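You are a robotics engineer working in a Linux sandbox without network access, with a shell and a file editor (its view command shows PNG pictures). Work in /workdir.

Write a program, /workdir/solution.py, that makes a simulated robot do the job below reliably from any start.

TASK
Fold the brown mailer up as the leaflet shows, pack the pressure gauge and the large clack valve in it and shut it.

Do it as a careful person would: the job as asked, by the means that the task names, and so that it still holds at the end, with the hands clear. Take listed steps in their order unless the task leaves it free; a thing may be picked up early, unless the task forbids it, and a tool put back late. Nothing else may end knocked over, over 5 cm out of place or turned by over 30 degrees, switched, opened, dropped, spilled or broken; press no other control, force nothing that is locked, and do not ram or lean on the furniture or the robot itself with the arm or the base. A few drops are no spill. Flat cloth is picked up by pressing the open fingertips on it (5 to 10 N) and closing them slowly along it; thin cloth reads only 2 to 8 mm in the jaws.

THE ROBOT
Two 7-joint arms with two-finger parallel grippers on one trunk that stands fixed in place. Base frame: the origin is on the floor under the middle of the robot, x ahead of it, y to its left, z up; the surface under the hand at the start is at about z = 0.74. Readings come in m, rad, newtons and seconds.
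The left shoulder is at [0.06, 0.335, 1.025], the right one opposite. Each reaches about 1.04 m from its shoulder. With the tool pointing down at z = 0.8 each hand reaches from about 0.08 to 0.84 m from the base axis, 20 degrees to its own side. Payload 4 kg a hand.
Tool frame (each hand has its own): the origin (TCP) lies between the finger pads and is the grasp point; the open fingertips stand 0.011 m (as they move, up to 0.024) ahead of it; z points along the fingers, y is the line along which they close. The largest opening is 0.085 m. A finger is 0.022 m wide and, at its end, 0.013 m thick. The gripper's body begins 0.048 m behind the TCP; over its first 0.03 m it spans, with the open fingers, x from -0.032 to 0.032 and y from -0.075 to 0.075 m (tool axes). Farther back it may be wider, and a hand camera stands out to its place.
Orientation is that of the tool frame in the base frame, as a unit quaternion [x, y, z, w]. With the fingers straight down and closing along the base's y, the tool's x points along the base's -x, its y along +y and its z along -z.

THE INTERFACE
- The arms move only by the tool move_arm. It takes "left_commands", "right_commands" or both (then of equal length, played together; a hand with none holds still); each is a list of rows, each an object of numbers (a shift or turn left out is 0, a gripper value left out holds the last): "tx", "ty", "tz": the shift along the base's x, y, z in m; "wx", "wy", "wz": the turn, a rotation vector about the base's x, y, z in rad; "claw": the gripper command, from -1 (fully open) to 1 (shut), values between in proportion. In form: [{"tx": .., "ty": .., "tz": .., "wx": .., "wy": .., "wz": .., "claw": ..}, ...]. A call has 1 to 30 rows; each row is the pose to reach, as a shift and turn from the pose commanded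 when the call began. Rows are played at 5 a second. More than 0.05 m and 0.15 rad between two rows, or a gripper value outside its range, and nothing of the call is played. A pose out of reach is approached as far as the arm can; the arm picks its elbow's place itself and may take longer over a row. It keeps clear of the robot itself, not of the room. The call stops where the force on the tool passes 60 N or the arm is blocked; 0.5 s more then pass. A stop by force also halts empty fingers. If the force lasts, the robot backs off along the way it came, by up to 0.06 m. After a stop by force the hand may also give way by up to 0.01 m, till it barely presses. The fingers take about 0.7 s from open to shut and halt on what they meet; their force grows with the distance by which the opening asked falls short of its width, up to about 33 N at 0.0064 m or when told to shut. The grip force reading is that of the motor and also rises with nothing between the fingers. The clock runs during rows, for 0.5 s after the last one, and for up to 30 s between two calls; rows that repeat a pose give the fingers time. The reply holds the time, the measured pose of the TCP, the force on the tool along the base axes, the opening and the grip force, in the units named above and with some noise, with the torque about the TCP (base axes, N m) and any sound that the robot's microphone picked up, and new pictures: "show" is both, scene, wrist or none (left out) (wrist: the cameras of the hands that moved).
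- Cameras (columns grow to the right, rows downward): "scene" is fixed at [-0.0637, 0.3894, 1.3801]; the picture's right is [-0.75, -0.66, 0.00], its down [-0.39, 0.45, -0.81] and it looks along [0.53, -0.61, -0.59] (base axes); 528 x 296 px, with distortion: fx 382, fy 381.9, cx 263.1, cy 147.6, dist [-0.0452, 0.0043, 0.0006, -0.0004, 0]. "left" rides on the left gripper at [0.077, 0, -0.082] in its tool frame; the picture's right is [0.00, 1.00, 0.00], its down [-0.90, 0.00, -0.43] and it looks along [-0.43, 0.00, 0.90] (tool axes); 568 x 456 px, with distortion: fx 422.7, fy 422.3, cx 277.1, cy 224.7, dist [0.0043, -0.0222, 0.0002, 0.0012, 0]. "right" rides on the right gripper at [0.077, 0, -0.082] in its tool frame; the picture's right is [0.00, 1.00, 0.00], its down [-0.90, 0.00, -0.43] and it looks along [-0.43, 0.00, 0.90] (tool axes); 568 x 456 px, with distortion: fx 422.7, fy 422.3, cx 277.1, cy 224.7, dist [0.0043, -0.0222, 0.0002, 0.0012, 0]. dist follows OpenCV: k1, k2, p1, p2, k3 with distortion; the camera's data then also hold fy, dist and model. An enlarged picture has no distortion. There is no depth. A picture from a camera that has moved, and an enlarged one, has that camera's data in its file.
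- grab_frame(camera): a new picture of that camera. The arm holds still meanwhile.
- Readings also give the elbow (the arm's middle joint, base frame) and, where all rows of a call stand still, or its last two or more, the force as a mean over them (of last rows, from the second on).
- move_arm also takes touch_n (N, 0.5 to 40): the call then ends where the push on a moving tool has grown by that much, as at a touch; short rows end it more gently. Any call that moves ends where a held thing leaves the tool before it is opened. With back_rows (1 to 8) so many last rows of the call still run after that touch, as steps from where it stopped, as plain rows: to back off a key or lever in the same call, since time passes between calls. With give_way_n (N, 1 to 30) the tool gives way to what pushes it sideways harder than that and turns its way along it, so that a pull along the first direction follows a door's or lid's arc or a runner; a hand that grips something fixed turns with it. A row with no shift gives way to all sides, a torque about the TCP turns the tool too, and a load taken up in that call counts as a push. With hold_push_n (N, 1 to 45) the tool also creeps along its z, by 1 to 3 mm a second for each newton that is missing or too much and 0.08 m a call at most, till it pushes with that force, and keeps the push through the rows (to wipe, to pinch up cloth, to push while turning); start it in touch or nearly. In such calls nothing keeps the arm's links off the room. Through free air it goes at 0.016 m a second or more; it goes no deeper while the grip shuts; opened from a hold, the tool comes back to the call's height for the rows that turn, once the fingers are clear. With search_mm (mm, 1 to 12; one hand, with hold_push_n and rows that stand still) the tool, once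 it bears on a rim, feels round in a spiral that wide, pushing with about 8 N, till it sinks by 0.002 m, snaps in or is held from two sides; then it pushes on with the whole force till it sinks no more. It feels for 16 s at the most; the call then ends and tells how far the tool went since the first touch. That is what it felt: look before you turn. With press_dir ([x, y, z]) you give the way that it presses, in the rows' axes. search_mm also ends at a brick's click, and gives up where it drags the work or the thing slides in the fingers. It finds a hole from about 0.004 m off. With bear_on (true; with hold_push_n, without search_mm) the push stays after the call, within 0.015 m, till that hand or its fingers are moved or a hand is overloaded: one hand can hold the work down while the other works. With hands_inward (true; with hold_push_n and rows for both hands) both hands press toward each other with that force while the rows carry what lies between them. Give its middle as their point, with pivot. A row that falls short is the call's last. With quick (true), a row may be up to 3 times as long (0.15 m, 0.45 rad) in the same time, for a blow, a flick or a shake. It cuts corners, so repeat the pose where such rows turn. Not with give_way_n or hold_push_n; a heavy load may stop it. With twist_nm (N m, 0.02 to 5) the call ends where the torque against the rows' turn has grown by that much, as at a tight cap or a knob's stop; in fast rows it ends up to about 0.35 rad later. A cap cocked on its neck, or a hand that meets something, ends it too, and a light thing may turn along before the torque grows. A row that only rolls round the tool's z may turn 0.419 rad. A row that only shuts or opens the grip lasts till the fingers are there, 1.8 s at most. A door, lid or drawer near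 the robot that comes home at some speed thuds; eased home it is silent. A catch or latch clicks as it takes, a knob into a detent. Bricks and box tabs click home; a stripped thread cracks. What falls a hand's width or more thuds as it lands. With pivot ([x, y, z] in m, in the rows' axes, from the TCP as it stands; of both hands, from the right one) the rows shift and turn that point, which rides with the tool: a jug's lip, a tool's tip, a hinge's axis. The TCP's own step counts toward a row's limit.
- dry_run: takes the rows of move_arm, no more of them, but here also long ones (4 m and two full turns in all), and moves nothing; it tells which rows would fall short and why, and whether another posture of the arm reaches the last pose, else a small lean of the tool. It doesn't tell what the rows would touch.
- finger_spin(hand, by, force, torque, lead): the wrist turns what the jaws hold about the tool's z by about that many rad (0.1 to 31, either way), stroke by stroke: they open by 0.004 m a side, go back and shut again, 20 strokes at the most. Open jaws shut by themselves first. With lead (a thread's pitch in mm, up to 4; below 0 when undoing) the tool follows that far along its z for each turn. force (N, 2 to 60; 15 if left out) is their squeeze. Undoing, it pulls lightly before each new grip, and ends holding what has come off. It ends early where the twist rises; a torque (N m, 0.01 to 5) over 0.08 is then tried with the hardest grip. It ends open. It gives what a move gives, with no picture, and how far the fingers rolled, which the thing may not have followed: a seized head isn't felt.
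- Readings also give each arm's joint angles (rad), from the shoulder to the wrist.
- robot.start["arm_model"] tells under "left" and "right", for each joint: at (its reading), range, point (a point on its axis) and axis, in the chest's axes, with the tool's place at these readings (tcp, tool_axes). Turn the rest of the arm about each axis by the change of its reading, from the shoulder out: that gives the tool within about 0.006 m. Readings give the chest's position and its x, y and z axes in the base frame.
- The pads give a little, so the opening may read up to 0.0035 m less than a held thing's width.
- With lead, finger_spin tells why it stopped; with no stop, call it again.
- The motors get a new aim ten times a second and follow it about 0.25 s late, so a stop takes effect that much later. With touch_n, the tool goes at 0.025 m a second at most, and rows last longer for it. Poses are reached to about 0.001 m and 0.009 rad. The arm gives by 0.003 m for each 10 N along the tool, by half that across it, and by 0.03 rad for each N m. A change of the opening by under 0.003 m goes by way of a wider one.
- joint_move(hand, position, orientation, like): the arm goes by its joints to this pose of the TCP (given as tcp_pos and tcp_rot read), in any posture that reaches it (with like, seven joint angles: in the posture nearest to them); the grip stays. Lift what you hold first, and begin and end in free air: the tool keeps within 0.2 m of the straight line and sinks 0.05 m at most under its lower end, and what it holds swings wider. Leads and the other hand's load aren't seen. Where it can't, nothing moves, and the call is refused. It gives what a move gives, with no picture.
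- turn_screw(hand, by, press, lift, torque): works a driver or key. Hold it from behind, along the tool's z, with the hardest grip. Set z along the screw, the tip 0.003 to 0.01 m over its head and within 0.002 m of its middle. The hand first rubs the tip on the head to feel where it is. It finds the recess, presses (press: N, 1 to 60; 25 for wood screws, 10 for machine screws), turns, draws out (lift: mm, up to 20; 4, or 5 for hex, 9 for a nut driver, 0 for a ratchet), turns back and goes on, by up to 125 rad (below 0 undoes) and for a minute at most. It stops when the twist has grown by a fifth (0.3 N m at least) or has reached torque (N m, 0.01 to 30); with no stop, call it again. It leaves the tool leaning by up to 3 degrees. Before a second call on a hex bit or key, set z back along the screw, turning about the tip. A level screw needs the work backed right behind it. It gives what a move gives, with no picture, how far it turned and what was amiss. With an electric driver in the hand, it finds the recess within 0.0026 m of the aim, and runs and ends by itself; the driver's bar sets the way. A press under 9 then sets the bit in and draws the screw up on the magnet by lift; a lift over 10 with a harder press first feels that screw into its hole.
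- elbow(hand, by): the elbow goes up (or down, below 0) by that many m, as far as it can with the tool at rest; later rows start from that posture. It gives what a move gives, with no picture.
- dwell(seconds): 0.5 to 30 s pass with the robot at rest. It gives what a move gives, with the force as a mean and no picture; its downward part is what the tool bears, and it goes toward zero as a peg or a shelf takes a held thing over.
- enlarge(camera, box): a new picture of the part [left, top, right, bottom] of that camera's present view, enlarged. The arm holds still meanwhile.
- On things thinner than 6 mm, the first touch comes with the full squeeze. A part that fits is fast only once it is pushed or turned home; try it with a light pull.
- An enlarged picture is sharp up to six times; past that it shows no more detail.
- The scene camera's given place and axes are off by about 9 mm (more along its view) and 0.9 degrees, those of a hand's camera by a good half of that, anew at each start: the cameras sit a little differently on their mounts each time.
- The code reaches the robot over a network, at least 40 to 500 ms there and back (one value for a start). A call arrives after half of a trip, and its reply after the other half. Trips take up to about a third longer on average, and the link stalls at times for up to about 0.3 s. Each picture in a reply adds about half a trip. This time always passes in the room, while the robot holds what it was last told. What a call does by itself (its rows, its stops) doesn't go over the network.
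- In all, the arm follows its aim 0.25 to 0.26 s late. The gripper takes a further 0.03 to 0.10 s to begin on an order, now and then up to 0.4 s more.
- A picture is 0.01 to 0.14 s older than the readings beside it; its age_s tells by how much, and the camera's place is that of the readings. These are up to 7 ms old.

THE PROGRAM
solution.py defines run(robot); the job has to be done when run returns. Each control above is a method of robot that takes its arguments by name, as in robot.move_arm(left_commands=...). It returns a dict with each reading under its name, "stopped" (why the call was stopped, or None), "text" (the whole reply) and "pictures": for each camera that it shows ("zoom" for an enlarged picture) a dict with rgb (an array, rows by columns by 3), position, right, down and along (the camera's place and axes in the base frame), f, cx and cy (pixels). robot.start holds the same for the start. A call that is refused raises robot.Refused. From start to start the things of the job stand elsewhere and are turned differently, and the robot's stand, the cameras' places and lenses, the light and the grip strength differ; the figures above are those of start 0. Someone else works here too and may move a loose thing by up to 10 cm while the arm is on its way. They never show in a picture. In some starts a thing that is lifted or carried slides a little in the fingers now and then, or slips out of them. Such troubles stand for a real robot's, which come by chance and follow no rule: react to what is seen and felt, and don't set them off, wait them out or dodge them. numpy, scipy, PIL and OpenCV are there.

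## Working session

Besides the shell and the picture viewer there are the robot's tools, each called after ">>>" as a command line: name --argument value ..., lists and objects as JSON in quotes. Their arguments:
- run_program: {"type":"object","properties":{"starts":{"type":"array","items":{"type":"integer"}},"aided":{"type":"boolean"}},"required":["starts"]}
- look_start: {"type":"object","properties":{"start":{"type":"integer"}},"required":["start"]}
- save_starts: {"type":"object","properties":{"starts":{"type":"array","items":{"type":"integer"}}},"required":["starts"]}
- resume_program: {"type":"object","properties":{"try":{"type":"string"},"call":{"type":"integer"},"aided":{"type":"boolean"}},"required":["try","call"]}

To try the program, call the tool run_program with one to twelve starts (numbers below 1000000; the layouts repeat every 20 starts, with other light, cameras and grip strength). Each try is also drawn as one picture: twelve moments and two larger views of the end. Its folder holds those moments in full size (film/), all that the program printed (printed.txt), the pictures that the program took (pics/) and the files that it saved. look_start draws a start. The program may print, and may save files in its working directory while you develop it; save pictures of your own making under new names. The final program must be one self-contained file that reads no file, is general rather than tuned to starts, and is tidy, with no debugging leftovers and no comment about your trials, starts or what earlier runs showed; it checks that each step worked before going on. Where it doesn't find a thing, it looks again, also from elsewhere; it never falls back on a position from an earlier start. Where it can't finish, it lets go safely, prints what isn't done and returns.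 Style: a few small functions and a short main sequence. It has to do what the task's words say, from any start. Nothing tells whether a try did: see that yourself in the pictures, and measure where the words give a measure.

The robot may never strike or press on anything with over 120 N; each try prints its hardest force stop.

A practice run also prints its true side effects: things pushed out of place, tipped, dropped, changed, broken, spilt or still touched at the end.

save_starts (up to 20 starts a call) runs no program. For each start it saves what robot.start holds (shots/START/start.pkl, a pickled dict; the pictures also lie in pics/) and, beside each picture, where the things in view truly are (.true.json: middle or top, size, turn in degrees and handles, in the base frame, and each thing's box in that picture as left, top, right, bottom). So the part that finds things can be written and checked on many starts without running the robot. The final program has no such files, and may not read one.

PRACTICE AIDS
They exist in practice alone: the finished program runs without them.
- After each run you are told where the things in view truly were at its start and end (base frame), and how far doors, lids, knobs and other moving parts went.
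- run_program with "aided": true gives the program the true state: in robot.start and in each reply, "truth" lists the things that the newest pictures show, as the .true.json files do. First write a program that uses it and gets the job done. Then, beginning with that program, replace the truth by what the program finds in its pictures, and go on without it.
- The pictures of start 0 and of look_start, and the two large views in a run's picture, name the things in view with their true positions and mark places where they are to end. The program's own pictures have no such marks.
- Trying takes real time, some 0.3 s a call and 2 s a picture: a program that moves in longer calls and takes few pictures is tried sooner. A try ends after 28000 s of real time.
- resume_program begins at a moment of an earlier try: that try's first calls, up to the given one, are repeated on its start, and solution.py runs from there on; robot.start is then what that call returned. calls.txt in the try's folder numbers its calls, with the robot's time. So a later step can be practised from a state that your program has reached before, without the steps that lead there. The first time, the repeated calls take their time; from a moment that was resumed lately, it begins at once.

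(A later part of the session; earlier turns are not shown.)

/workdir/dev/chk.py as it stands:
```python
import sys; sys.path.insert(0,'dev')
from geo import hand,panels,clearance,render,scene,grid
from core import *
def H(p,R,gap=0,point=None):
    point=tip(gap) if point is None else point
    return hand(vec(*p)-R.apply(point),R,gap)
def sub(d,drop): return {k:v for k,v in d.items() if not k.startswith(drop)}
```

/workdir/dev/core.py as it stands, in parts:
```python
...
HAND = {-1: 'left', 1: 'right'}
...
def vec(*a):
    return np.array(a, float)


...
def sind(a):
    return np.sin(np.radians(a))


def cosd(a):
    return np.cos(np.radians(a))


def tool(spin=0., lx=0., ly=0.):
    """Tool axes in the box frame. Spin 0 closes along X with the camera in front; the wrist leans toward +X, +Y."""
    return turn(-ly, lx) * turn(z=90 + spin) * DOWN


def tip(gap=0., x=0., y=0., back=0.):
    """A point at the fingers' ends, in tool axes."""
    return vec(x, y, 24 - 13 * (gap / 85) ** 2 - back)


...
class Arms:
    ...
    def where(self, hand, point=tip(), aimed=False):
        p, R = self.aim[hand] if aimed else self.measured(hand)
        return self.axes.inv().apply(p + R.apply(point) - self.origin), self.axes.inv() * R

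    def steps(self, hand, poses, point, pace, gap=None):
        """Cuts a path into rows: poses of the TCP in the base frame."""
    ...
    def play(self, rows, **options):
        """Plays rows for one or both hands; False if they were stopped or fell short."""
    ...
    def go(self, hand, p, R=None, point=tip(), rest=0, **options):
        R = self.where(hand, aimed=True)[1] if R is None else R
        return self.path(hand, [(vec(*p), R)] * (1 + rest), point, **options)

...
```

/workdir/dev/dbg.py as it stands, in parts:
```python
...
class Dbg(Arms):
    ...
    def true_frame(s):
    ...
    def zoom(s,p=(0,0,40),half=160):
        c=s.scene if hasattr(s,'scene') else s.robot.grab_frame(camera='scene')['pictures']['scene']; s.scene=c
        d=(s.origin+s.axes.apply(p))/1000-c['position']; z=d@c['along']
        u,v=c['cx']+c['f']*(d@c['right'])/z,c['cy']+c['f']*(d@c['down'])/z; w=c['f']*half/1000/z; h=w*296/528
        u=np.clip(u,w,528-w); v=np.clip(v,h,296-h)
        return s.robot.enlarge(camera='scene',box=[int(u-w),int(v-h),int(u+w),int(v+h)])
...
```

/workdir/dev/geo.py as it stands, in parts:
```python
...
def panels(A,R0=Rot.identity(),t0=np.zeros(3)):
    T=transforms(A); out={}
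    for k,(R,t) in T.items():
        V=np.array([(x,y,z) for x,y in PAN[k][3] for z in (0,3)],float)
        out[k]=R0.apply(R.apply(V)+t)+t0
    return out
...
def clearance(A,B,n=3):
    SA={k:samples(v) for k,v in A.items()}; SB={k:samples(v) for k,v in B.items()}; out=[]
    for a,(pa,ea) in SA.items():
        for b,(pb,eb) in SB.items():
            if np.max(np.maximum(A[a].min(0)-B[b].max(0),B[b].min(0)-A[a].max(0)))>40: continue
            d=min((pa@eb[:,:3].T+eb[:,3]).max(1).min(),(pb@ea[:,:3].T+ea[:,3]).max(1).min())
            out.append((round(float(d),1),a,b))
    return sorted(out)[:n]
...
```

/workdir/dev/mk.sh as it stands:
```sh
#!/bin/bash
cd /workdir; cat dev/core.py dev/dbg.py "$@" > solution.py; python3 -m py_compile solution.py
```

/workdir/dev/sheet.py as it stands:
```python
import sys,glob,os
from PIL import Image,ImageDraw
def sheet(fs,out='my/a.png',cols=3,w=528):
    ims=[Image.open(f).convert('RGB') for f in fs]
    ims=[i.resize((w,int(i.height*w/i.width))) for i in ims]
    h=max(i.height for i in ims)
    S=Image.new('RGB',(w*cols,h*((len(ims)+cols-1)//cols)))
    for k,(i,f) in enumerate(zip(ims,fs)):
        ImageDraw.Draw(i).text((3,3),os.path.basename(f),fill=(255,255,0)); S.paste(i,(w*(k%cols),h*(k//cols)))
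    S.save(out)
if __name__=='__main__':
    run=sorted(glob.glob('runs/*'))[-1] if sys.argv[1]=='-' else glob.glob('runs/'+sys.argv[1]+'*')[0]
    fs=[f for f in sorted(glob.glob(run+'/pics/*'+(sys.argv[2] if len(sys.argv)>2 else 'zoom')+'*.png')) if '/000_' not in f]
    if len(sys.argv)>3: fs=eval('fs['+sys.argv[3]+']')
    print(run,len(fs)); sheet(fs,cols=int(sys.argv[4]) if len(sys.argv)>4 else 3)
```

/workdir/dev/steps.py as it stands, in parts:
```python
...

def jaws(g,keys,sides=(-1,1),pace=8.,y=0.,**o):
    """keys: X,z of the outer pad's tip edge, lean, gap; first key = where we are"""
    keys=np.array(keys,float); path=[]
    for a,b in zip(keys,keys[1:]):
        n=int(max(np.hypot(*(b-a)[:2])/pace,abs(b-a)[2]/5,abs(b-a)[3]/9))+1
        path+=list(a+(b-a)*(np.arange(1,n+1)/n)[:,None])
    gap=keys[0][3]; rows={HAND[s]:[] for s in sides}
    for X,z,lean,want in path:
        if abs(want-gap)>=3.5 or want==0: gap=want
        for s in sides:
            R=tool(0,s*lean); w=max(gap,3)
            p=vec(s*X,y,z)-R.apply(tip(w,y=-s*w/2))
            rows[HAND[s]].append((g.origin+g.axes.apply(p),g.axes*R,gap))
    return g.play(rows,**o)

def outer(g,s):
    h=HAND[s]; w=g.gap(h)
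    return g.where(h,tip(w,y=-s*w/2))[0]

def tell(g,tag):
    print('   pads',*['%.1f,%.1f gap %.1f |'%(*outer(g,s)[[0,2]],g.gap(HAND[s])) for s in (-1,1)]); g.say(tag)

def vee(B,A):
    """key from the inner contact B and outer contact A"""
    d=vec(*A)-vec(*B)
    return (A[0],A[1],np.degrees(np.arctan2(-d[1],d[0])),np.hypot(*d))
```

>>> resume_program --try "033_start10" --call 100 --aided true

```text
start 10: the program ran to its end; ended at 228 s after 20 calls; force stops 0; side effects: mailer right side is still touched; mailer right inner is still touched; picture: runs/034_start10/film.png
truly, at the start (base frame, m): brown mailer middle [0.492, -0.15, 0.741], turned -96.0 degrees; pressure gauge middle [0.338, 0.173, 0.748], turned 37.0 degrees; brown mailer inside top [0.496, -0.151, 0.743], turned -96.0 degrees; large clack valve middle [0.559, 0.204, 0.749], turned -147.0 degrees; brown mailer back wall middle [0.574, -0.158, 0.741], turned to -0.0 degrees (shut 90.0, open 0.0); whistle bowl middle [0.577, 0.395, 0.799], turned -90.0 degrees; brown mailer right outer wall middle [0.481, -0.264, 0.741], turned to -0.0 degrees (shut 90.0, open 0.0); brown mailer right back ear middle [0.562, -0.26, 0.741], turned to 0.0 degrees (shut 90.0, open 0.0); whistle disc middle [0.509, 0.393, 0.758], turned -90.0 degrees; brown mailer front wall middle [0.411, -0.142, 0.741], turned to 0.0 degrees (shut 90.0, open 0.0); brown mailer right wall top middle [0.478, -0.298, 0.741], turned to -0.0 degrees (shut 90.0, open 0.0); brown mailer right front ear middle [0.402, -0.244, 0.741], turned to -0.0 degrees (shut 90.0, open 0.0); brown mailer right inner wall middle [0.474, -0.33, 0.741], turned to -0.0 degrees (shut 90.0, open 0.0); brown mailer left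 inner wall middle [0.51, 0.03, 0.741], turned to -0.0 degrees (shut 90.0, open 0.0); brown mailer lid middle [0.654, -0.166, 0.741], turned to -0.0 degrees (shut 90.0, open 0.0); brown mailer right lid wing middle [0.645, -0.26, 0.741], turned to 0.0 degrees (shut 90.0, open 0.0)
truly, at the end (base frame, m): brown mailer middle [0.348, -0.207, 0.826], turned -66.0 degrees; pressure gauge middle [0.338, 0.173, 0.748], turned 37.0 degrees; large clack valve middle [0.559, 0.204, 0.749], turned -147.0 degrees; brown mailer right wall top middle [0.418, -0.247, 0.893], turned to 36.7 degrees (shut 90.0, open 0.0); brown mailer right outer wall middle [0.399, -0.265, 0.872], turned to 88.1 degrees (shut 90.0, open 0.0); brown mailer right inner wall middle [0.398, -0.242, 0.873], turned to 110.1 degrees (shut 90.0, open 0.0); brown mailer right front ear middle [0.368, -0.262, 0.906], turned to 88.4 degrees (shut 90.0, open 0.0); brown mailer right back ear middle [0.434, -0.256, 0.842], turned to 88.4 degrees (shut 90.0, open 0.0); brown mailer front wall middle [0.317, -0.198, 0.889], turned to 61.8 degrees (shut 90.0, open 0.0); brown mailer back wall middle [0.411, -0.189, 0.796], turned to 60.1 degrees (shut 90.0, open 0.0); brown mailer right lid wing middle [0.517, -0.234, 0.843], turned to 0.1 degrees (shut 90.0, open 0.0); brown mailer left inner wall middle [0.35, -0.088, 0.839], turned to 71.0 degrees (shut 90.0, open 0.0); brown mailer left wall top middle [0.33, -0.076, 0.82], turned to 27.0 degrees (shut 90.0, open 0.0); brown mailer lid middle [0.481, -0.152, 0.813], turned to -0.2 degrees (shut 90.0, open 0.0); brown mailer left lid wing middle [0.444, -0.071, 0.784], turned to 0.4 degrees (shut 90.0, open 0.0); brown mailer left front ear middle [0.302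, -0.117, 0.854], turned to 72.3 degrees (shut 90.0, open 0.0)
truly, parts that move: brown mailer back wall turns from 90 (shut) to 0 (open) degrees: -0 at the start, -0 to 60.9 on the way, 60.1 at the end; brown mailer right outer wall turns from 90 (shut) to 0 (open) degrees: -0 at the start, -0 to 90.4 on the way, 88.1 at the end; brown mailer right back ear turns from 90 (shut) to 0 (open) degrees: 0 at the start, 0 to 90 on the way, 88.4 at the end; brown mailer front wall turns from 90 (shut) to 0 (open) degrees: 0 at the start, 0 to 61.8 on the way, 61.8 at the end; brown mailer right wall top turns from 90 (shut) to 0 (open) degrees: -0 at the start, -0 to 56.3 on the way, 36.7 at the end; brown mailer right front ear turns from 90 (shut) to 0 (open) degrees: -0 at the start, -0 to 89.9 on the way, 88.4 at the end; brown mailer right inner wall turns from 90 (shut) to 0 (open) degrees: -0 at the start, -0 to 129.7 on the way, 110.1 at the end; brown mailer left inner wall turns from 90 (shut) to 0 (open) degrees: -0 at the start, -0 to 127.1 on the way, 71 at the end
r 63,3,39.4 f -0.6,-0.5,0.6 | B=60 F=61 lbe=90 lfe=90 li=122 lo=90 lt=50 rbe=86 rfe=86 ri=113 ro=83 rt=8 box -4,1,-0/0/0
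   pads -89.9,22.5 gap 10.7 | 85.2,35.9 gap 45.9 |
#5 k5 t210 c6 l -85,9,22.3 f 0.2,-0.2,3.4 r 62,3,39.4 f -0.6,-0.8,0.5 | B=60 F=62 lbe=90 lfe=90 li=123 lo=90 lt=54 rbe=85 rfe=85 ri=114 ro=82 rt=8 box -6,1,-0/0/0
   pads -98.6,21.0 gap 30.1 | 85.0,36.5 gap 46.5 |
#6 open t212 c7 l -84,8,19.5 f 1.5,0.3,0.4 r 62,3,40.0 f -2.8,0.3,3.3 | B=61 F=62 lbe=89 lfe=89 li=118 lo=90 lt=43 rbe=85 rfe=85 ri=114 ro=82 rt=8 box -8,2,-0/0/0
   pads -86.6,34.9 gap 35.8 | 86.0,35.8 gap 46.5 |
#7 back t214 c8 l -69,8,36.4 f -1.3,0.9,0.3 r 63,3,39.3 f 2.3,-0.4,0.7 | B=60 F=62 lbe=88 lfe=88 li=102 lo=87 lt=36 rbe=88 rfe=88 ri=113 ro=86 rt=7 box -2,1,3/0/1
   pads -86.1,34.8 gap 35.1 | 85.8,29.9 gap 34.6 |
#8 k0 t216 c9 l -69,8,36.3 f -1.0,0.4,0.1 r 68,9,31.2 f 0.9,-0.1,1.7 | B=60 F=62 lbe=88 lfe=88 li=102 lo=86 lt=36 rbe=89 rfe=89 ri=130 ro=89 rt=8 box 1,2,2/1/1
   pads -86.2,35.1 gap 35.7 | 85.4,27.3 gap 25.7 |
#9 k1 t217 c10 l -68,8,36.6 f -1.0,0.9,-0.1 r 73,9,28.2 f -1.0,-1.4,5.5 | B=60 F=62 lbe=87 lfe=87 li=101 lo=86 lt=36 rbe=90 rfe=90 ri=128 ro=90 rt=24 box 1,3,2/1/1
   pads -86.2,34.9 gap 35.3 | 85.4,24.9 gap 17.8 |
#10 k2 t219 c11 l -69,8,36.4 f -0.9,0.2,-0.4 r 77,9,24.4 f 0.2,-1.1,5.3 | B=61 F=62 lbe=87 lfe=87 li=100 lo=86 lt=35 rbe=90 rfe=90 ri=122 ro=90 rt=44 box 1,3,1/1/0
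   pads -85.8,35.0 gap 35.3 | 85.9,23.5 gap 15.1 |
#11 k3 t220 c12 l -68,8,36.5 f 0.3,0.2,-0.5 r 78,10,23.1 f -1.3,-1.2,3.1 | B=61 F=62 lbe=87 lfe=87 li=100 lo=86 lt=35 rbe=90 rfe=90 ri=122 ro=90 rt=49 box 2,3,1/1/0
   pads -85.5,35.5 gap 35.3 | 86.8,22.9 gap 12.5 |
#12 k4 t222 c13 l -68,8,37.0 f 1.0,0.5,0.6 r 81,9,22.6 f -2.3,0.1,2.6 | B=61 F=62 lbe=87 lfe=87 li=100 lo=86 lt=35 rbe=90 rfe=90 ri=122 ro=90 rt=52 box 3,3,-0/0/0
   pads -85.6,35.4 gap 35.3 | 87.8,22.0 gap 8.9 |
#13 k5 t223 c14 l -68,8,36.9 f 1.9,0.9,0.4 r 83,9,21.9 f -2.1,-1.1,-0.9 | B=61 F=62 lbe=87 lfe=87 li=101 lo=86 lt=35 rbe=90 rfe=90 ri=123 ro=90 rt=56 box 4,3,-0/0/0
   pads -85.9,35.4 gap 35.3 | 97.5,21.9 gap 30.5 |
#14 open t226 c15 l -68,8,36.9 f 0.1,-0.4,1.1 r 82,9,20.2 f -0.9,0.8,-0.2 | B=61 F=62 lbe=88 lfe=88 li=108 lo=87 lt=32 rbe=89 rfe=89 ri=116 ro=90 rt=44 box 7,4,-0/0/0
   pads -160.0,129.9 gap 30.1 | 159.3,130.2 gap 31.3 |
#15 away t228 c16 l -145,-1,130.0 f -0.9,-0.2,0.5 r 144,0,130.0 f -0.1,-0.5,-0.7 | B=60 F=62 lbe=88 lfe=72 li=71 lo=87 lt=27 rbe=88 rfe=88 ri=110 ro=88 rt=37 box 93,-48,85/21/50
```

```bash
cd /workdir && head -14 runs/034_start10/printed.txt; python3 dev/sheet.py 034 zoom
```

```text
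   frame 391.8 -110.6 -87.2 n5
[0.3 0.2 1.4] [ 0.3 -0.5  1.3]
   pads -85.9,28.8 gap 35.0 | 85.5,36.1 gap 46.0 |
#0 k0 t202 c1 l -68,9,30.1 f 2.1,-0.0,1.3 r 62,3,39.6 f 1.4,0.8,2.1 | B=58 F=61 lbe=89 lfe=89 li=127 lo=90 lt=12 rbe=89 rfe=89 ri=108 ro=89 rt=10 box 0,1,-0/-1/0
   pads -86.0,27.1 gap 25.9 | 85.4,35.9 gap 45.6 |
#1 k1 t203 c2 l -73,9,28.1 f 1.3,0.4,4.9 r 63,3,39.4 f -0.6,0.3,0.6 | B=58 F=61 lbe=90 lfe=90 li=127 lo=90 lt=25 rbe=88 rfe=88 ri=110 ro=87 rt=9 box -2,1,-0/-1/0
   pads -86.6,26.6 gap 21.3 | 85.4,36.0 gap 45.6 |
#2 k2 t204 c3 l -76,9,25.9 f 0.6,-1.2,9.4 r 63,3,39.5 f -0.4,-0.1,0.2 | B=59 F=61 lbe=90 lfe=90 li=124 lo=90 lt=36 rbe=87 rfe=87 ri=111 ro=86 rt=9 box -2,1,-0/-1/0
   pads -86.8,24.8 gap 16.8 | 85.4,35.9 gap 45.6 |
#3 k3 t206 c4 l -78,9,24.3 f 2.4,0.3,5.7 r 63,3,39.4 f 0.4,-0.0,0.7 | B=60 F=61 lbe=90 lfe=90 li=123 lo=90 lt=44 rbe=87 rfe=87 ri=111 ro=85 rt=9 box -3,1,-0/0/0
   pads -88.3,23.5 gap 13.5 | 85.4,35.9 gap 45.6 |
#4 k4 t208 c5 l -82,9,23.2 f 0.7,0.4,3.5 r 63,3,39.4 f -0.6,-0.5,0.6 | B=60 F=61 lbe=90 lfe=90 li=122 lo=90 lt=50 rbe=86 rfe=86 ri=113 ro=83 rt=8 box -4,1,-0/0/0
   pads -89.9,22.5 gap 10.7 | 85.2,35.9 gap 45.9 |
#5 k5 t210 c6 l -85,9,22.3 f 0.2,-0.2,3.4 r 62,3,39.4 f -0.6,-0.8,0.5 | B=60 F=62 lbe=90 lfe=90 li=123 lo=90 lt=54 rbe=85 rfe=85 ri=114 ro=82 rt=8 box -6,1,-0/0/0
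runs/034_start10 3
```

View /workdir/my/a.png

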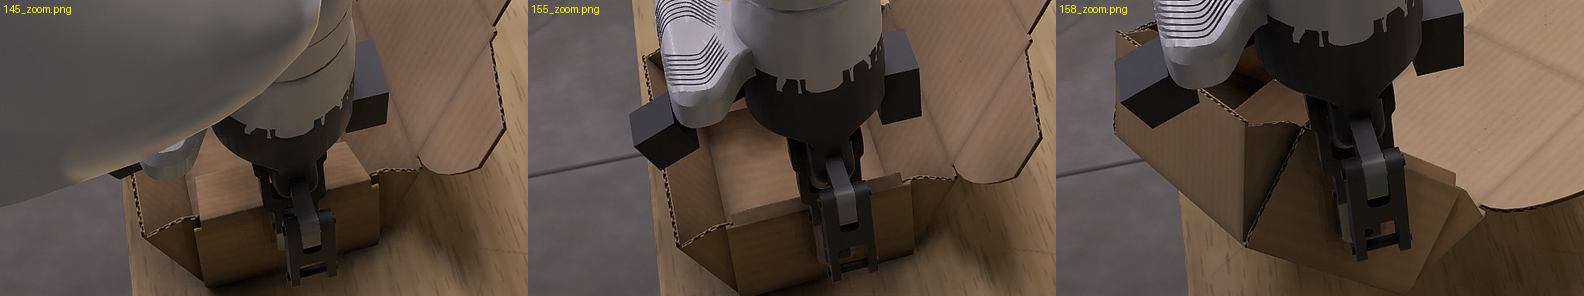

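```bash
cd /workdir && cat > dev/f9.py <<'E'
def run(robot):
    g=Dbg(robot); g.true_frame()
    C=lambda phi,r=40:(80.5+r*cosd(phi),65+r*sind(phi))
    path=[vee(C(202),(86,36)),vee(C(225),(86,31)),(86,30,3,22),(86,30,0,14)]
    for s in (-1,):
        h=HAND[s]
        jaws(g,path+path[-1:]*2,sides=(s,),y=0.); tell(g,'in')
        g.go(h,[s*80.7,0,30],tool(0),gap=0,rest=4); tell(g,'pinch')
        for z in (26,22,18,14):
            g.go(h,[s*80.7,0,z],tool(0),gap=0,rest=2,pace=2); tell(g,'z%d'%z)
        g.zoom()
        g.go(h,[s*80.7,0,g.where(h)[0][2]],gap=20,rest=3); tell(g,'open')
        g.go(h,[s*80.7,0,g.where(h)[0][2]],gap=40,rest=3); tell(g,'open')
E
dev/mk.sh dev/steps.py dev/f9.py
```

```text
(no output)
```

>>> resume_program --try "033_start10" --call 100 --aided true

```text
start 10: the program ran to its end; ended at 215 s after 10 calls; force stops 0; side effects: mailer right inner is still touched; mailer left inner is still touched; picture: runs/035_start10/film.png
truly, at the start (base frame, m): brown mailer middle [0.492, -0.15, 0.741], turned -96.0 degrees; pressure gauge middle [0.338, 0.173, 0.748], turned 37.0 degrees; brown mailer inside top [0.496, -0.151, 0.743], turned -96.0 degrees; large clack valve middle [0.559, 0.204, 0.749], turned -147.0 degrees; brown mailer back wall middle [0.574, -0.158, 0.741], turned to -0.0 degrees (shut 90.0, open 0.0); whistle bowl middle [0.577, 0.395, 0.799], turned -90.0 degrees; brown mailer right outer wall middle [0.481, -0.264, 0.741], turned to -0.0 degrees (shut 90.0, open 0.0); brown mailer right back ear middle [0.562, -0.26, 0.741], turned to 0.0 degrees (shut 90.0, open 0.0); whistle disc middle [0.509, 0.393, 0.758], turned -90.0 degrees; brown mailer front wall middle [0.411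, -0.142, 0.741], turned to 0.0 degrees (shut 90.0, open 0.0); brown mailer right wall top middle [0.478, -0.298, 0.741], turned to -0.0 degrees (shut 90.0, open 0.0); brown mailer right front ear middle [0.402, -0.244, 0.741], turned to -0.0 degrees (shut 90.0, open 0.0); brown mailer right inner wall middle [0.474, -0.33, 0.741], turned to -0.0 degrees (shut 90.0, open 0.0); brown mailer left inner wall middle [0.51, 0.03, 0.741], turned to -0.0 degrees (shut 90.0, open 0.0); brown mailer lid middle [0.654, -0.166, 0.741], turned to -0.0 degrees (shut 90.0, open 0.0); brown mailer right lid wing middle [0.645, -0.26, 0.741], turned to 0.0 degrees (shut 90.0, open 0.0)
truly, at the end (base frame, m): brown mailer middle [0.391, -0.105, 0.741], turned -87.0 degrees; brown mailer inside top [0.395, -0.105, 0.743], turned -87.0 degrees; large clack valve middle [0.559, 0.204, 0.749], turned -147.0 degrees; brown mailer right inner wall middle [0.394, -0.17, 0.797], turned to 113.2 degrees (shut 90.0, open 0.0); brown mailer left inner wall middle [0.387, -0.04, 0.782], turned to 108.7 degrees (shut 90.0, open 0.0); brown mailer left wall top middle [0.387, -0.023, 0.805], turned to 41.5 degrees (shut 90.0, open 0.0); brown mailer right wall top middle [0.395, -0.197, 0.805], turned to 8.2 degrees (shut 90.0, open 0.0); brown mailer left outer wall middle [0.387, -0.021, 0.772], turned to 88.4 degrees (shut 90.0, open 0.0); brown mailer right outer wall middle [0.395, -0.193, 0.772], turned to 81.5 degrees (shut 90.0, open 0.0); brown mailer left front ear middle [0.341, -0.027, 0.778], turned to 88.5 degrees (shut 90.0, open 0.0); brown mailer left back ear middle [0.433, -0.022, 0.778], turned to 88.5 degrees (shut 90.0, open 0.0); brown mailer right back ear middle [0.441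, -0.185, 0.778], turned to 84.7 degrees (shut 90.0, open 0.0); brown mailer right front ear middle [0.35, -0.189, 0.778], turned to 84.8 degrees (shut 90.0, open 0.0); brown mailer front wall middle [0.325, -0.109, 0.768], turned to 61.7 degrees (shut 90.0, open 0.0); brown mailer back wall middle [0.457, -0.102, 0.768], turned to 60.8 degrees (shut 90.0, open 0.0); brown mailer right lid wing middle [0.501, -0.194, 0.839], turned to 0.1 degrees (shut 90.0, open 0.0)
truly, parts that move: brown mailer back wall turns from 90 (shut) to 0 (open) degrees: -0 at the start, -0 to 60.8 on the way, 60.8 at the end; brown mailer right outer wall turns from 90 (shut) to 0 (open) degrees: -0 at the start, -0 to 89.1 on the way, 81.5 at the end; brown mailer right back ear turns from 90 (shut) to 0 (open) degrees: 0 at the start, 0 to 88.9 on the way, 84.7 at the end; brown mailer front wall turns from 90 (shut) to 0 (open) degrees: 0 at the start, 0 to 61.7 on the way, 61.7 at the end; brown mailer right wall top turns from 90 (shut) to 0 (open) degrees: -0 at the start, -0 to 10.5 on the way, 8.2 at the end; brown mailer right front ear turns from 90 (shut) to 0 (open) degrees: -0 at the start, -0 to 89 on the way, 84.8 at the end; brown mailer right inner wall turns from 90 (shut) to 0 (open) degrees: -0 at the start, -0 to 113.2 on the way, 113.2 at the end; brown mailer left inner wall turns from 90 (shut) to 0 (open) degrees: -0 at the start, -0 to 125.9 on the way, 108.7 at the end
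   frame 391.8 -110.6 -87.2 n5
   pads -88.9,31.6 gap 21.4 | 85.3,35.9 gap 45.5 |
#0 in t202 c1 l -78,0,30.8 f 2.3,1.1,4.0 r 63,3,39.4 f 0.2,-0.6,1.9 | B=59 F=61 lbe=90 lfe=90 li=126 lo=90 lt=32 rbe=86 rfe=86 ri=112 ro=84 rt=9 box -5,-2,-0/0/0
   pads -89.2,31.6 gap 17.6 | 85.3,36.0 gap 45.5 |
#1 pinch t204 c2 l -80,0,31.0 f 0.9,1.0,4.6 r 63,3,39.5 f 0.5,-0.1,0.8 | B=59 F=61 lbe=90 lfe=90 li=124 lo=90 lt=40 rbe=86 rfe=86 ri=112 ro=84 rt=9 box -5,-2,-0/0/0
   pads -89.1,29.7 gap 13.1 | 85.2,36.0 gap 45.5 |
#2 z26 t206 c3 l -83,0,29.4 f -4.2,-1.2,9.0 r 62,3,39.5 f 0.1,-0.4,0.9 | B=60 F=61 lbe=90 lfe=90 li=124 lo=90 lt=49 rbe=86 rfe=86 ri=112 ro=84 rt=9 box -5,-2,-0/0/0
   pads -89.0,29.2 gap 11.8 | 85.2,36.0 gap 45.5 |
#3 z22 t208 c4 l -83,0,28.9 f -5.9,-2.6,16.9 r 62,3,39.5 f -0.4,-0.3,0.7 | B=60 F=62 lbe=90 lfe=90 li=123 lo=90 lt=52 rbe=86 rfe=86 ri=112 ro=83 rt=9 box -5,-2,-0/0/0
   pads -88.7,28.9 gap 10.9 | 85.1,36.1 gap 45.5 |
#4 z18 t209 c5 l -83,0,28.7 f -7.4,-3.3,22.1 r 62,3,39.6 f 0.1,-0.2,0.5 | B=60 F=62 lbe=90 lfe=90 li=122 lo=90 lt=54 rbe=86 rfe=86 ri=112 ro=83 rt=9 box -4,-1,-0/0/0
   pads -88.9,26.9 gap 10.9 | 85.1,36.1 gap 45.5 |
#5 z14 t211 c6 l -83,1,26.7 f -9.6,-3.5,27.4 r 62,3,39.6 f 0.4,-0.5,0.1 | B=61 F=62 lbe=90 lfe=90 li=122 lo=90 lt=54 rbe=85 rfe=85 ri=112 ro=83 rt=9 box -4,-1,-0/0/0
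   pads -90.9,26.5 gap 20.2 | 85.1,36.3 gap 46.6 |
#6 open t213 c7 l -81,-1,25.8 f 1.9,-0.4,-1.1 r 62,3,39.8 f -3.0,-0.6,2.5 | B=61 F=62 lbe=89 lfe=89 li=119 lo=90 lt=45 rbe=85 rfe=85 ri=113 ro=82 rt=9 box -7,-0,1/0/1
   pads -100.9,28.4 gap 40.2 | 85.5,36.3 gap 46.6 |
#7 open t215 c8 l -81,-1,25.6 f 0.7,0.7,0.5 r 62,3,39.8 f -1.5,0.2,3.0 | B=61 F=62 lbe=88 lfe=88 li=109 lo=88 lt=42 rbe=85 rfe=85 ri=113 ro=82 rt=8 box -6,-1,-0/0/0
```

```bash
cd /workdir && cat > dev/f9.py <<'E'
def run(robot):
    g=Dbg(robot); g.true_frame()
    C=lambda phi,r=40:(80.5+r*cosd(phi),65+r*sind(phi))
    path=[vee(C(202),(86,36)),vee(C(225),(86,31)),(86,22,3,28),(86,16,0,20)]
    for s in (-1,):
        h=HAND[s]
        jaws(g,path+path[-1:]*2,sides=(s,),y=0.); tell(g,'in')
        g.go(h,[s*80.7,0,16],tool(0),gap=0,rest=4); tell(g,'pinch')
        for z in (12,8,4):
            g.go(h,[s*80.7,0,z],tool(0),gap=0,rest=2,pace=2); tell(g,'z%d'%z)
        g.zoom()
        g.go(h,[s*80.7,0,g.where(h)[0][2]],gap=20,rest=3); tell(g,'open')
        g.go(h,[s*80.7,0,g.where(h)[0][2]],gap=40,rest=3); tell(g,'open')
E
dev/mk.sh dev/steps.py dev/f9.py
```

```text
(no output)
```

>>> resume_program --try "033_start10" --call 100 --aided true

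```text
start 10: the program ran to its end; ended at 213 s after 9 calls; force stops 0; side effects: mailer right inner is still touched; mailer left inner is still touched; picture: runs/036_start10/film.png
truly, at the start (base frame, m): brown mailer middle [0.492, -0.15, 0.741], turned -96.0 degrees; pressure gauge middle [0.338, 0.173, 0.748], turned 37.0 degrees; brown mailer inside top [0.496, -0.151, 0.743], turned -96.0 degrees; large clack valve middle [0.559, 0.204, 0.749], turned -147.0 degrees; brown mailer back wall middle [0.574, -0.158, 0.741], turned to -0.0 degrees (shut 90.0, open 0.0); whistle bowl middle [0.577, 0.395, 0.799], turned -90.0 degrees; brown mailer right outer wall middle [0.481, -0.264, 0.741], turned to -0.0 degrees (shut 90.0, open 0.0); brown mailer right back ear middle [0.562, -0.26, 0.741], turned to 0.0 degrees (shut 90.0, open 0.0); whistle disc middle [0.509, 0.393, 0.758], turned -90.0 degrees; brown mailer front wall middle [0.411, -0.142, 0.741], turned to 0.0 degrees (shut 90.0, open 0.0); brown mailer right wall top middle [0.478, -0.298, 0.741], turned to -0.0 degrees (shut 90.0, open 0.0); brown mailer right front ear middle [0.402, -0.244, 0.741], turned to -0.0 degrees (shut 90.0, open 0.0); brown mailer right inner wall middle [0.474, -0.33, 0.741], turned to -0.0 degrees (shut 90.0, open 0.0); brown mailer left inner wall middle [0.51, 0.03, 0.741], turned to -0.0 degrees (shut 90.0, open 0.0); brown mailer lid middle [0.654, -0.166, 0.741], turned to -0.0 degrees (shut 90.0, open 0.0); brown mailer right lid wing middle [0.645, -0.26, 0.741], turned to 0.0 degrees (shut 90.0, open 0.0)
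truly, at the end (base frame, m): brown mailer middle [0.391, -0.105, 0.741], turned -87.0 degrees; brown mailer inside top [0.395, -0.105, 0.743], turned -87.0 degrees; large clack valve middle [0.559, 0.204, 0.749], turned -147.0 degrees; brown mailer left inner wall middle [0.388, -0.037, 0.78], turned to 112.9 degrees (shut 90.0, open 0.0); brown mailer left outer wall middle [0.387, -0.021, 0.772], turned to 89.1 degrees (shut 90.0, open 0.0); brown mailer right inner wall middle [0.394, -0.17, 0.797], turned to 113.2 degrees (shut 90.0, open 0.0); brown mailer right wall top middle [0.395, -0.197, 0.805], turned to 8.6 degrees (shut 90.0, open 0.0); brown mailer left wall top middle [0.387, -0.023, 0.805], turned to 44.2 degrees (shut 90.0, open 0.0); brown mailer right outer wall middle [0.395, -0.193, 0.772], turned to 81.8 degrees (shut 90.0, open 0.0); brown mailer left back ear middle [0.433, -0.022, 0.778], turned to 89.0 degrees (shut 90.0, open 0.0); brown mailer left front ear middle [0.342, -0.027, 0.778], turned to 89.0 degrees (shut 90.0, open 0.0); brown mailer right back ear middle [0.441, -0.185, 0.778], turned to 84.9 degrees (shut 90.0, open 0.0); brown mailer right front ear middle [0.349, -0.189, 0.778], turned to 84.9 degrees (shut 90.0, open 0.0); brown mailer back wall middle [0.457, -0.102, 0.768], turned to 60.8 degrees (shut 90.0, open 0.0); brown mailer front wall middle [0.325, -0.108, 0.768], turned to 61.7 degrees (shut 90.0, open 0.0); brown mailer right lid wing middle [0.501, -0.194, 0.839], turned to 0.1 degrees (shut 90.0, open 0.0)
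truly, parts that move: brown mailer back wall turns from 90 (shut) to 0 (open) degrees: -0 at the start, -0 to 60.8 on the way, 60.8 at the end; brown mailer right outer wall turns from 90 (shut) to 0 (open) degrees: -0 at the start, -0 to 89.1 on the way, 81.8 at the end; brown mailer right back ear turns from 90 (shut) to 0 (open) degrees: 0 at the start, 0 to 88.9 on the way, 84.9 at the end; brown mailer front wall turns from 90 (shut) to 0 (open) degrees: 0 at the start, 0 to 61.7 on the way, 61.7 at the end; brown mailer right wall top turns from 90 (shut) to 0 (open) degrees: -0 at the start, -0 to 10.5 on the way, 8.6 at the end; brown mailer right front ear turns from 90 (shut) to 0 (open) degrees: -0 at the start, -0 to 89 on the way, 84.9 at the end; brown mailer right inner wall turns from 90 (shut) to 0 (open) degrees: -0 at the start, -0 to 113.2 on the way, 113.2 at the end; brown mailer left inner wall turns from 90 (shut) to 0 (open) degrees: -0 at the start, -0 to 124.4 on the way, 112.9 at the end
   frame 391.8 -110.6 -87.2 n5
   pads -84.4,23.1 gap 23.4 | 85.6,36.0 gap 46.0 |
#0 in t202 c1 l -73,0,22.3 f 1.9,-0.8,14.4 r 63,3,39.5 f 1.7,0.7,1.7 | B=59 F=61 lbe=90 lfe=90 li=124 lo=90 lt=35 rbe=89 rfe=89 ri=108 ro=89 rt=10 box 0,-1,-0/0/0
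   pads -87.5,19.1 gap 15.5 | 85.4,35.9 gap 45.6 |
#1 pinch t204 c2 l -80,0,18.7 f 1.4,0.4,6.4 r 63,3,39.4 f -0.5,0.0,0.6 | B=59 F=61 lbe=90 lfe=90 li=124 lo=90 lt=47 rbe=87 rfe=87 ri=110 ro=86 rt=10 box -3,-1,-0/0/0
   pads -87.6,17.7 gap 11.3 | 85.3,36.0 gap 45.6 |
#2 z12 t206 c3 l -82,0,17.5 f -3.2,-0.7,12.7 r 62,3,39.5 f 0.9,-0.0,1.7 | B=60 F=61 lbe=90 lfe=90 li=123 lo=90 lt=53 rbe=87 rfe=87 ri=110 ro=85 rt=10 box -3,-1,-0/0/0
   pads -87.2,17.4 gap 9.9 | 85.3,36.1 gap 45.6 |
#3 z8 t208 c4 l -82,0,17.2 f -7.0,-4.4,21.0 r 62,3,39.6 f 0.2,-0.5,0.6 | B=60 F=62 lbe=90 lfe=90 li=123 lo=90 lt=56 rbe=86 rfe=86 ri=111 ro=85 rt=10 box -3,-1,-0/0/0
   pads -87.1,14.8 gap 9.1 | 85.5,36.1 gap 45.9 |
#4 z4 t209 c5 l -83,1,14.7 f -8.1,-2.5,23.6 r 63,3,39.6 f 0.7,0.6,0.8 | B=61 F=62 lbe=90 lfe=90 li=123 lo=90 lt=57 rbe=86 rfe=86 ri=111 ro=85 rt=10 box -3,-1,-0/0/0
   pads -91.3,14.4 gap 21.1 | 84.7,36.8 gap 45.9 |
#5 open t211 c6 l -81,-0,13.6 f 1.5,-0.6,-1.2 r 62,3,40.3 f 0.2,-0.6,3.4 | B=61 F=62 lbe=90 lfe=90 li=119 lo=90 lt=48 rbe=85 rfe=85 ri=113 ro=82 rt=9 box -7,-0,2/0/1
   pads -101.5,15.7 gap 40.1 | 85.1,36.1 gap 45.9 |
#6 open t213 c7 l -81,-0,12.8 f 1.2,0.3,1.3 r 62,3,39.6 f -1.6,0.4,2.4 | B=61 F=62 lbe=89 lfe=89 li=113 lo=89 lt=44 rbe=85 rfe=85 ri=113 ro=82 rt=9 box -6,-1,-0/0/0
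```

```bash
cd /workdir && tail -10 runs/036_start10/calls.txt; cat > dev/t3.py <<'E'
from chk import *
A=dict(F=61,B=61,lfe=90,lbe=90,rfe=75,rbe=75,lo=90,lt=57,li=123,ro=55,rt=5,ri=95)
P=panels(A)
for ya,yb in ((0,33),(-12,28),(-15,25),(15,-25)):
  a=H([-81,ya,16],tool(0),10)
  for sp,lx,ly in [(0,40,0),(0,30,10),(0,30,20),(0,45,10),(-90,40,0),(-90,45,15),(0,20,25),(-90,25,25),(0,30,-20)]:
    b=H([-75,yb,70],tool(sp,lx,ly),0)
    print(ya,yb,sp,lx,ly,clearance(a,b,1),clearance(sub(b,('pad','back')),P,1))
E
cd dev && python3 t3.py
```

```text
100 200.1 s move_arm
101 202.2 s move_arm
102 203.8 s move_arm
103 206.0 s move_arm
104 207.7 s move_arm
105 209.3 s move_arm
106 209.5 s grab_frame
107 209.7 s enlarge
108 211.3 s move_arm
109 212.7 s move_arm
0 33 0 40 0 [(-17.3, 'body', 'link+')] [(22.7, 'link-', 'B')]
0 33 0 30 10 [(-6.6, 'block', 'knob+')] [(22.6, 'block', 'L')]
0 33 0 30 20 [(-6.9, 'block', 'knob+')] [(3.9, 'block', 'L')]
0 33 0 45 10 [(-5.3, 'block', 'link+')] [(14.3, 'block', 'L')]
0 33 -90 40 0 [(-17.1, 'body', 'cam')] [(-0.2, 'link+', 'L')]
0 33 -90 45 15 [(-5.2, 'link-', 'link-')] [(-6.2, 'link+', 'L')]
0 33 0 20 25 [(-5.0, 'block', 'knob+')] [(-1.4, 'block', 'L')]
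0 33 -90 25 25 [(-11.5, 'body', 'link-')] [(-1.2, 'link+', 'T')]
0 33 0 30 -20 [(-36.1, 'body', 'link+')] [(27.7, 'knuckle-', 'li')]
-12 28 0 40 0 [(-10.5, 'body', 'link+')] [(27.2, 'link-', 'B')]
-12 28 0 30 10 [(-8.2, 'block', 'knob+')] [(27.0, 'block', 'L')]
-12 28 0 30 20 [(-3.2, 'block', 'knob+')] [(8.3, 'block', 'L')]
-12 28 0 45 10 [(-4.1, 'block', 'link+')] [(18.7, 'block', 'L')]
-12 28 -90 40 0 [(-10.3, 'body', 'cam')] [(4.2, 'link+', 'L')]
-12 28 -90 45 15 [(-6.8, 'link-', 'link-')] [(-6.8, 'link+', 'L')]
-12 28 0 20 25 [(-4.5, 'block', 'knuckle+')] [(2.4, 'block', 'L')]
-12 28 -90 25 25 [(-11.9, 'body', 'link-')] [(-4.4, 'link+', 'L')]
-12 28 0 30 -20 [(-33.1, 'body', 'link+')] [(27.7, 'knuckle-', 'li')]
-15 25 0 40 0 [(-10.5, 'body', 'link+')] [(29.7, 'link-', 'B')]
-15 25 0 30 10 [(-8.2, 'block', 'knob+')] [(29.4, 'block', 'L')]
-15 25 0 30 20 [(-3.2, 'block', 'knob+')] [(10.9, 'block', 'L')]
-15 25 0 45 10 [(-4.1, 'block', 'link+')] [(20.7, 'block', 'L')]
-15 25 -90 40 0 [(-10.3, 'body', 'cam')] [(6.8, 'link+', 'L')]
-15 25 -90 45 15 [(-6.8, 'link-', 'link-')] [(-5.6, 'link+', 'L')]
-15 25 0 20 25 [(-4.5, 'block', 'knuckle+')] [(5.0, 'block', 'L')]
-15 25 -90 25 25 [(-11.9, 'body', 'link-')] [(-5.3, 'link+', 'L')]
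-15 25 0 30 -20 [(-33.1, 'body', 'link+')] [(27.7, 'knuckle-', 'li')]
15 -25 0 40 0 [(-14.7, 'vis', 'link+')] [(29.2, 'link-', 'F')]
15 -25 0 30 10 [(-30.9, 'body', 'link+')] [(30.9, 'knuckle-', 'li')]
15 -25 0 30 20 [(-33.1, 'body', 'link+')] [(27.7, 'knuckle-', 'li')]
15 -25 0 45 10 [(-25.4, 'body', 'link+')] [(23.9, 'link-', 'ri')]
15 -25 -90 40 0 [(-14.1, 'vis', 'cam')] [(31.3, 'knuckle+', 'li')]
15 -25 -90 45 15 [(-24.8, 'body', 'cam')] [(24.6, 'link+', 'B')]
15 -25 0 20 25 [(-34.3, 'body', 'palm')] [(24.7, 'knuckle+', 'lt')]
15 -25 -90 25 25 [(-33.8, 'body', 'cam')] [(20.6, 'link+', 'li')]
15 -25 0 30 -20 [(-12.2, 'vis', 'link+')] [(27.7, 'knuckle-', 'li')]
```

```bash
cd /workdir
python3 - <<'E'
s=open('dev/steps.py').read()
a=s.index('def jaws('); b=s.index('def outer(')
s=s[:a]+'''def jaws(g,keys,sides=(-1,1),pace=8.,**o):
    """keys: X,z of the outer pad's tip edge, lean, gap, Y, tilt; first key = where we are"""
    keys=np.array([(*k,0,0)[:6] for k in keys],float); path=[]
    for a,b in zip(keys,keys[1:]):
        n=int(np.max(abs(b-a)/[pace,pace,5,9,pace,5]))+1
        path+=list(a+(b-a)*(np.arange(1,n+1)/n)[:,None])
    gap=keys[0][3]; rows={HAND[s]:[] for s in sides}
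    for X,z,lean,want,y,tilt in path:
        if abs(want-gap)>=3.5 or want==0: gap=want
        for s in sides:
            R=tool(0,s*lean,-tilt); w=max(gap,3)
            p=vec(s*X,y,z)-R.apply(tip(w,y=-s*w/2))
            rows[HAND[s]].append((g.origin+g.axes.apply(p),g.axes*R,gap))
    return g.play(rows,**o)

'''+s[b:]
open('dev/steps.py','w').write(s)
E
cat > dev/f9.py <<'E'
def run(robot):
    g=Dbg(robot); g.true_frame()
    C=lambda phi,r=40:(80.5+r*cosd(phi),65+r*sind(phi))
    path=[vee(C(202),(86,36)),(*vee(C(220),(86,34)),15,20),(86,27,4,30,25,35),(86,24,0,20,25,35)]
    for s in (-1,):
        h=HAND[s]; R=tool(0,0,-35)
        jaws(g,path+path[-1:]*2,sides=(s,)); tell(g,'in')
        g.go(h,[s*80.7,25,22],R,gap=3,rest=4); tell(g,'pinch')
        g.go(h,[s*80.7,25,22],R,gap=10,rest=3); tell(g,'ease')
        for z in (18,15,12,9,6):
            g.go(h,[s*80.7,25,z],R,gap=10,rest=2,pace=2); tell(g,'z%d'%z)
        g.zoom()
        g.go(h,[s*80.7,25,22],gap=10,rest=1); tell(g,'up')
        g.go(h,[s*80.7,25,22],gap=35,rest=3); tell(g,'open')
E
dev/mk.sh dev/steps.py dev/f9.py
```

```text
(no output)
```

>>> resume_program --try "033_start10" --call 100 --aided true

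```text
start 10: the program ran to its end; ended at 219 s after 12 calls; force stops 0; side effects: mailer right inner is still touched; mailer left inner is still touched; picture: runs/037_start10/film.png
truly, at the start (base frame, m): brown mailer middle [0.492, -0.15, 0.741], turned -96.0 degrees; pressure gauge middle [0.338, 0.173, 0.748], turned 37.0 degrees; brown mailer inside top [0.496, -0.151, 0.743], turned -96.0 degrees; large clack valve middle [0.559, 0.204, 0.749], turned -147.0 degrees; brown mailer back wall middle [0.574, -0.158, 0.741], turned to -0.0 degrees (shut 90.0, open 0.0); whistle bowl middle [0.577, 0.395, 0.799], turned -90.0 degrees; brown mailer right outer wall middle [0.481, -0.264, 0.741], turned to -0.0 degrees (shut 90.0, open 0.0); brown mailer right back ear middle [0.562, -0.26, 0.741], turned to 0.0 degrees (shut 90.0, open 0.0); whistle disc middle [0.509, 0.393, 0.758], turned -90.0 degrees; brown mailer front wall middle [0.411, -0.142, 0.741], turned to 0.0 degrees (shut 90.0, open 0.0); brown mailer right wall top middle [0.478, -0.298, 0.741], turned to -0.0 degrees (shut 90.0, open 0.0); brown mailer right front ear middle [0.402, -0.244, 0.741], turned to -0.0 degrees (shut 90.0, open 0.0); brown mailer right inner wall middle [0.474, -0.33, 0.741], turned to -0.0 degrees (shut 90.0, open 0.0); brown mailer left inner wall middle [0.51, 0.03, 0.741], turned to -0.0 degrees (shut 90.0, open 0.0); brown mailer lid middle [0.654, -0.166, 0.741], turned to -0.0 degrees (shut 90.0, open 0.0); brown mailer right lid wing middle [0.645, -0.26, 0.741], turned to 0.0 degrees (shut 90.0, open 0.0)
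truly, at the end (base frame, m): brown mailer middle [0.399, -0.104, 0.741], turned -89.0 degrees; brown mailer inside top [0.403, -0.104, 0.743], turned -89.0 degrees; large clack valve middle [0.559, 0.204, 0.749], turned -147.0 degrees; brown mailer left inner wall middle [0.398, -0.036, 0.78], turned to 116.3 degrees (shut 90.0, open 0.0); brown mailer left outer wall middle [0.398, -0.021, 0.772], turned to 89.5 degrees (shut 90.0, open 0.0); brown mailer right inner wall middle [0.4, -0.169, 0.796], turned to 114.4 degrees (shut 90.0, open 0.0); brown mailer right wall top middle [0.4, -0.196, 0.806], turned to 7.8 degrees (shut 90.0, open 0.0); brown mailer left wall top middle [0.398, -0.023, 0.805], turned to 42.3 degrees (shut 90.0, open 0.0); brown mailer right outer wall middle [0.4, -0.192, 0.772], turned to 82.3 degrees (shut 90.0, open 0.0); brown mailer left front ear middle [0.353, -0.025, 0.778], turned to 89.2 degrees (shut 90.0, open 0.0); brown mailer left back ear middle [0.444, -0.024, 0.778], turned to 89.2 degrees (shut 90.0, open 0.0); brown mailer right front ear middle [0.355, -0.187, 0.778], turned to 85.3 degrees (shut 90.0, open 0.0); brown mailer right back ear middle [0.446, -0.186, 0.778], turned to 85.2 degrees (shut 90.0, open 0.0); brown mailer front wall middle [0.333, -0.105, 0.768], turned to 61.9 degrees (shut 90.0, open 0.0); brown mailer back wall middle [0.466, -0.104, 0.768], turned to 61.0 degrees (shut 90.0, open 0.0); brown mailer right lid wing middle [0.505, -0.198, 0.839], turned to 0.1 degrees (shut 90.0, open 0.0)
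truly, parts that move: brown mailer back wall turns from 90 (shut) to 0 (open) degrees: -0 at the start, -0 to 61 on the way, 61 at the end; brown mailer right outer wall turns from 90 (shut) to 0 (open) degrees: -0 at the start, -0 to 89.1 on the way, 82.3 at the end; brown mailer right back ear turns from 90 (shut) to 0 (open) degrees: 0 at the start, 0 to 88.9 on the way, 85.2 at the end; brown mailer front wall turns from 90 (shut) to 0 (open) degrees: 0 at the start, 0 to 61.9 on the way, 61.9 at the end; brown mailer right wall top turns from 90 (shut) to 0 (open) degrees: -0 at the start, -0 to 10.5 on the way, 7.8 at the end; brown mailer right front ear turns from 90 (shut) to 0 (open) degrees: -0 at the start, -0 to 89 on the way, 85.3 at the end; brown mailer right inner wall turns from 90 (shut) to 0 (open) degrees: -0 at the start, -0 to 115.4 on the way, 114.4 at the end; brown mailer left inner wall turns from 90 (shut) to 0 (open) degrees: -0 at the start, -0 to 124.7 on the way, 116.3 at the end
   frame 391.8 -110.6 -87.2 n5
   pads -86.7,28.1 gap 25.4 | 85.7,35.9 gap 46.0 |
#0 in t204 c1 l -74,24,27.2 f 0.9,-1.8,7.9 r 63,3,39.4 f 2.0,1.2,1.5 | B=59 F=61 lbe=90 lfe=90 li=125 lo=90 lt=34 rbe=87 rfe=87 ri=112 ro=86 rt=8 box -2,7,-0/-4/0
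   pads -86.9,25.7 gap 16.3 | 85.6,36.0 gap 46.0 |
#1 pinch t206 c2 l -79,24,25.4 f -0.4,0.1,6.0 r 63,3,39.5 f 1.5,0.8,0.5 | B=60 F=61 lbe=90 lfe=90 li=124 lo=90 lt=46 rbe=87 rfe=87 ri=112 ro=86 rt=8 box -2,7,-0/-4/0
   pads -86.4,25.8 gap 14.7 | 85.7,35.9 gap 46.0 |
#2 ease t208 c3 l -79,24,25.6 f -1.2,-0.5,0.9 r 63,3,39.4 f 0.5,-0.4,0.3 | B=60 F=61 lbe=90 lfe=90 li=122 lo=90 lt=50 rbe=87 rfe=87 ri=112 ro=86 rt=8 box -2,7,1/-4/0
   pads -86.7,23.9 gap 14.3 | 85.7,35.9 gap 46.0 |
#3 z18 t209 c4 l -80,24,23.7 f -2.9,-1.7,13.3 r 63,3,39.4 f 1.2,0.3,0.4 | B=60 F=62 lbe=90 lfe=90 li=122 lo=90 lt=52 rbe=87 rfe=87 ri=112 ro=86 rt=8 box -2,7,-0/-4/0
   pads -86.7,21.0 gap 14.1 | 85.7,35.9 gap 46.0 |
#4 z15 t211 c5 l -80,25,20.8 f -2.5,-1.2,13.5 r 63,3,39.4 f 1.0,0.7,-0.1 | B=60 F=62 lbe=90 lfe=90 li=122 lo=90 lt=52 rbe=87 rfe=87 ri=112 ro=86 rt=8 box -2,7,-0/-4/0
   pads -86.6,17.9 gap 14.1 | 85.7,35.9 gap 46.0 |
#5 z12 t212 c6 l -80,25,17.7 f -2.0,-1.2,12.6 r 63,3,39.4 f 0.7,0.6,0.1 | B=61 F=62 lbe=90 lfe=90 li=122 lo=90 lt=53 rbe=87 rfe=87 ri=112 ro=86 rt=8 box -2,7,-0/-4/0
   pads -86.3,15.5 gap 15.2 | 85.7,36.0 gap 46.0 |
#6 z9 t214 c7 l -79,25,15.3 f -2.1,-2.0,13.2 r 63,3,39.5 f 0.7,-0.0,1.9 | B=61 F=62 lbe=90 lfe=90 li=122 lo=90 lt=51 rbe=87 rfe=87 ri=112 ro=86 rt=8 box -2,7,-0/-4/0
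   pads -86.5,14.9 gap 15.7 | 85.7,36.0 gap 46.0 |
#7 z6 t215 c8 l -79,25,14.7 f -3.0,-1.7,19.6 r 63,3,39.5 f 0.5,0.4,2.1 | B=61 F=62 lbe=90 lfe=90 li=122 lo=90 lt=51 rbe=87 rfe=87 ri=112 ro=86 rt=8 box -2,7,-0/-4/0
   pads -90.0,21.1 gap 16.1 | 85.4,36.2 gap 45.6 |
#8 up t217 c9 l -82,25,20.7 f -0.4,0.5,0.6 r 63,3,39.7 f -0.3,0.1,2.8 | B=61 F=62 lbe=90 lfe=90 li=122 lo=90 lt=50 rbe=86 rfe=86 ri=115 ro=83 rt=8 box -6,9,4/-3/2
   pads -98.6,23.1 gap 35.2 | 85.1,36.0 gap 46.0 |
#9 open t219 c10 l -81,24,21.2 f 0.9,0.1,-0.3 r 62,3,39.5 f -2.2,-0.4,1.7 | B=61 F=62 lbe=89 lfe=89 li=116 lo=90 lt=42 rbe=85 rfe=85 ri=114 ro=82 rt=8 box -6,8,-0/-2/0
```

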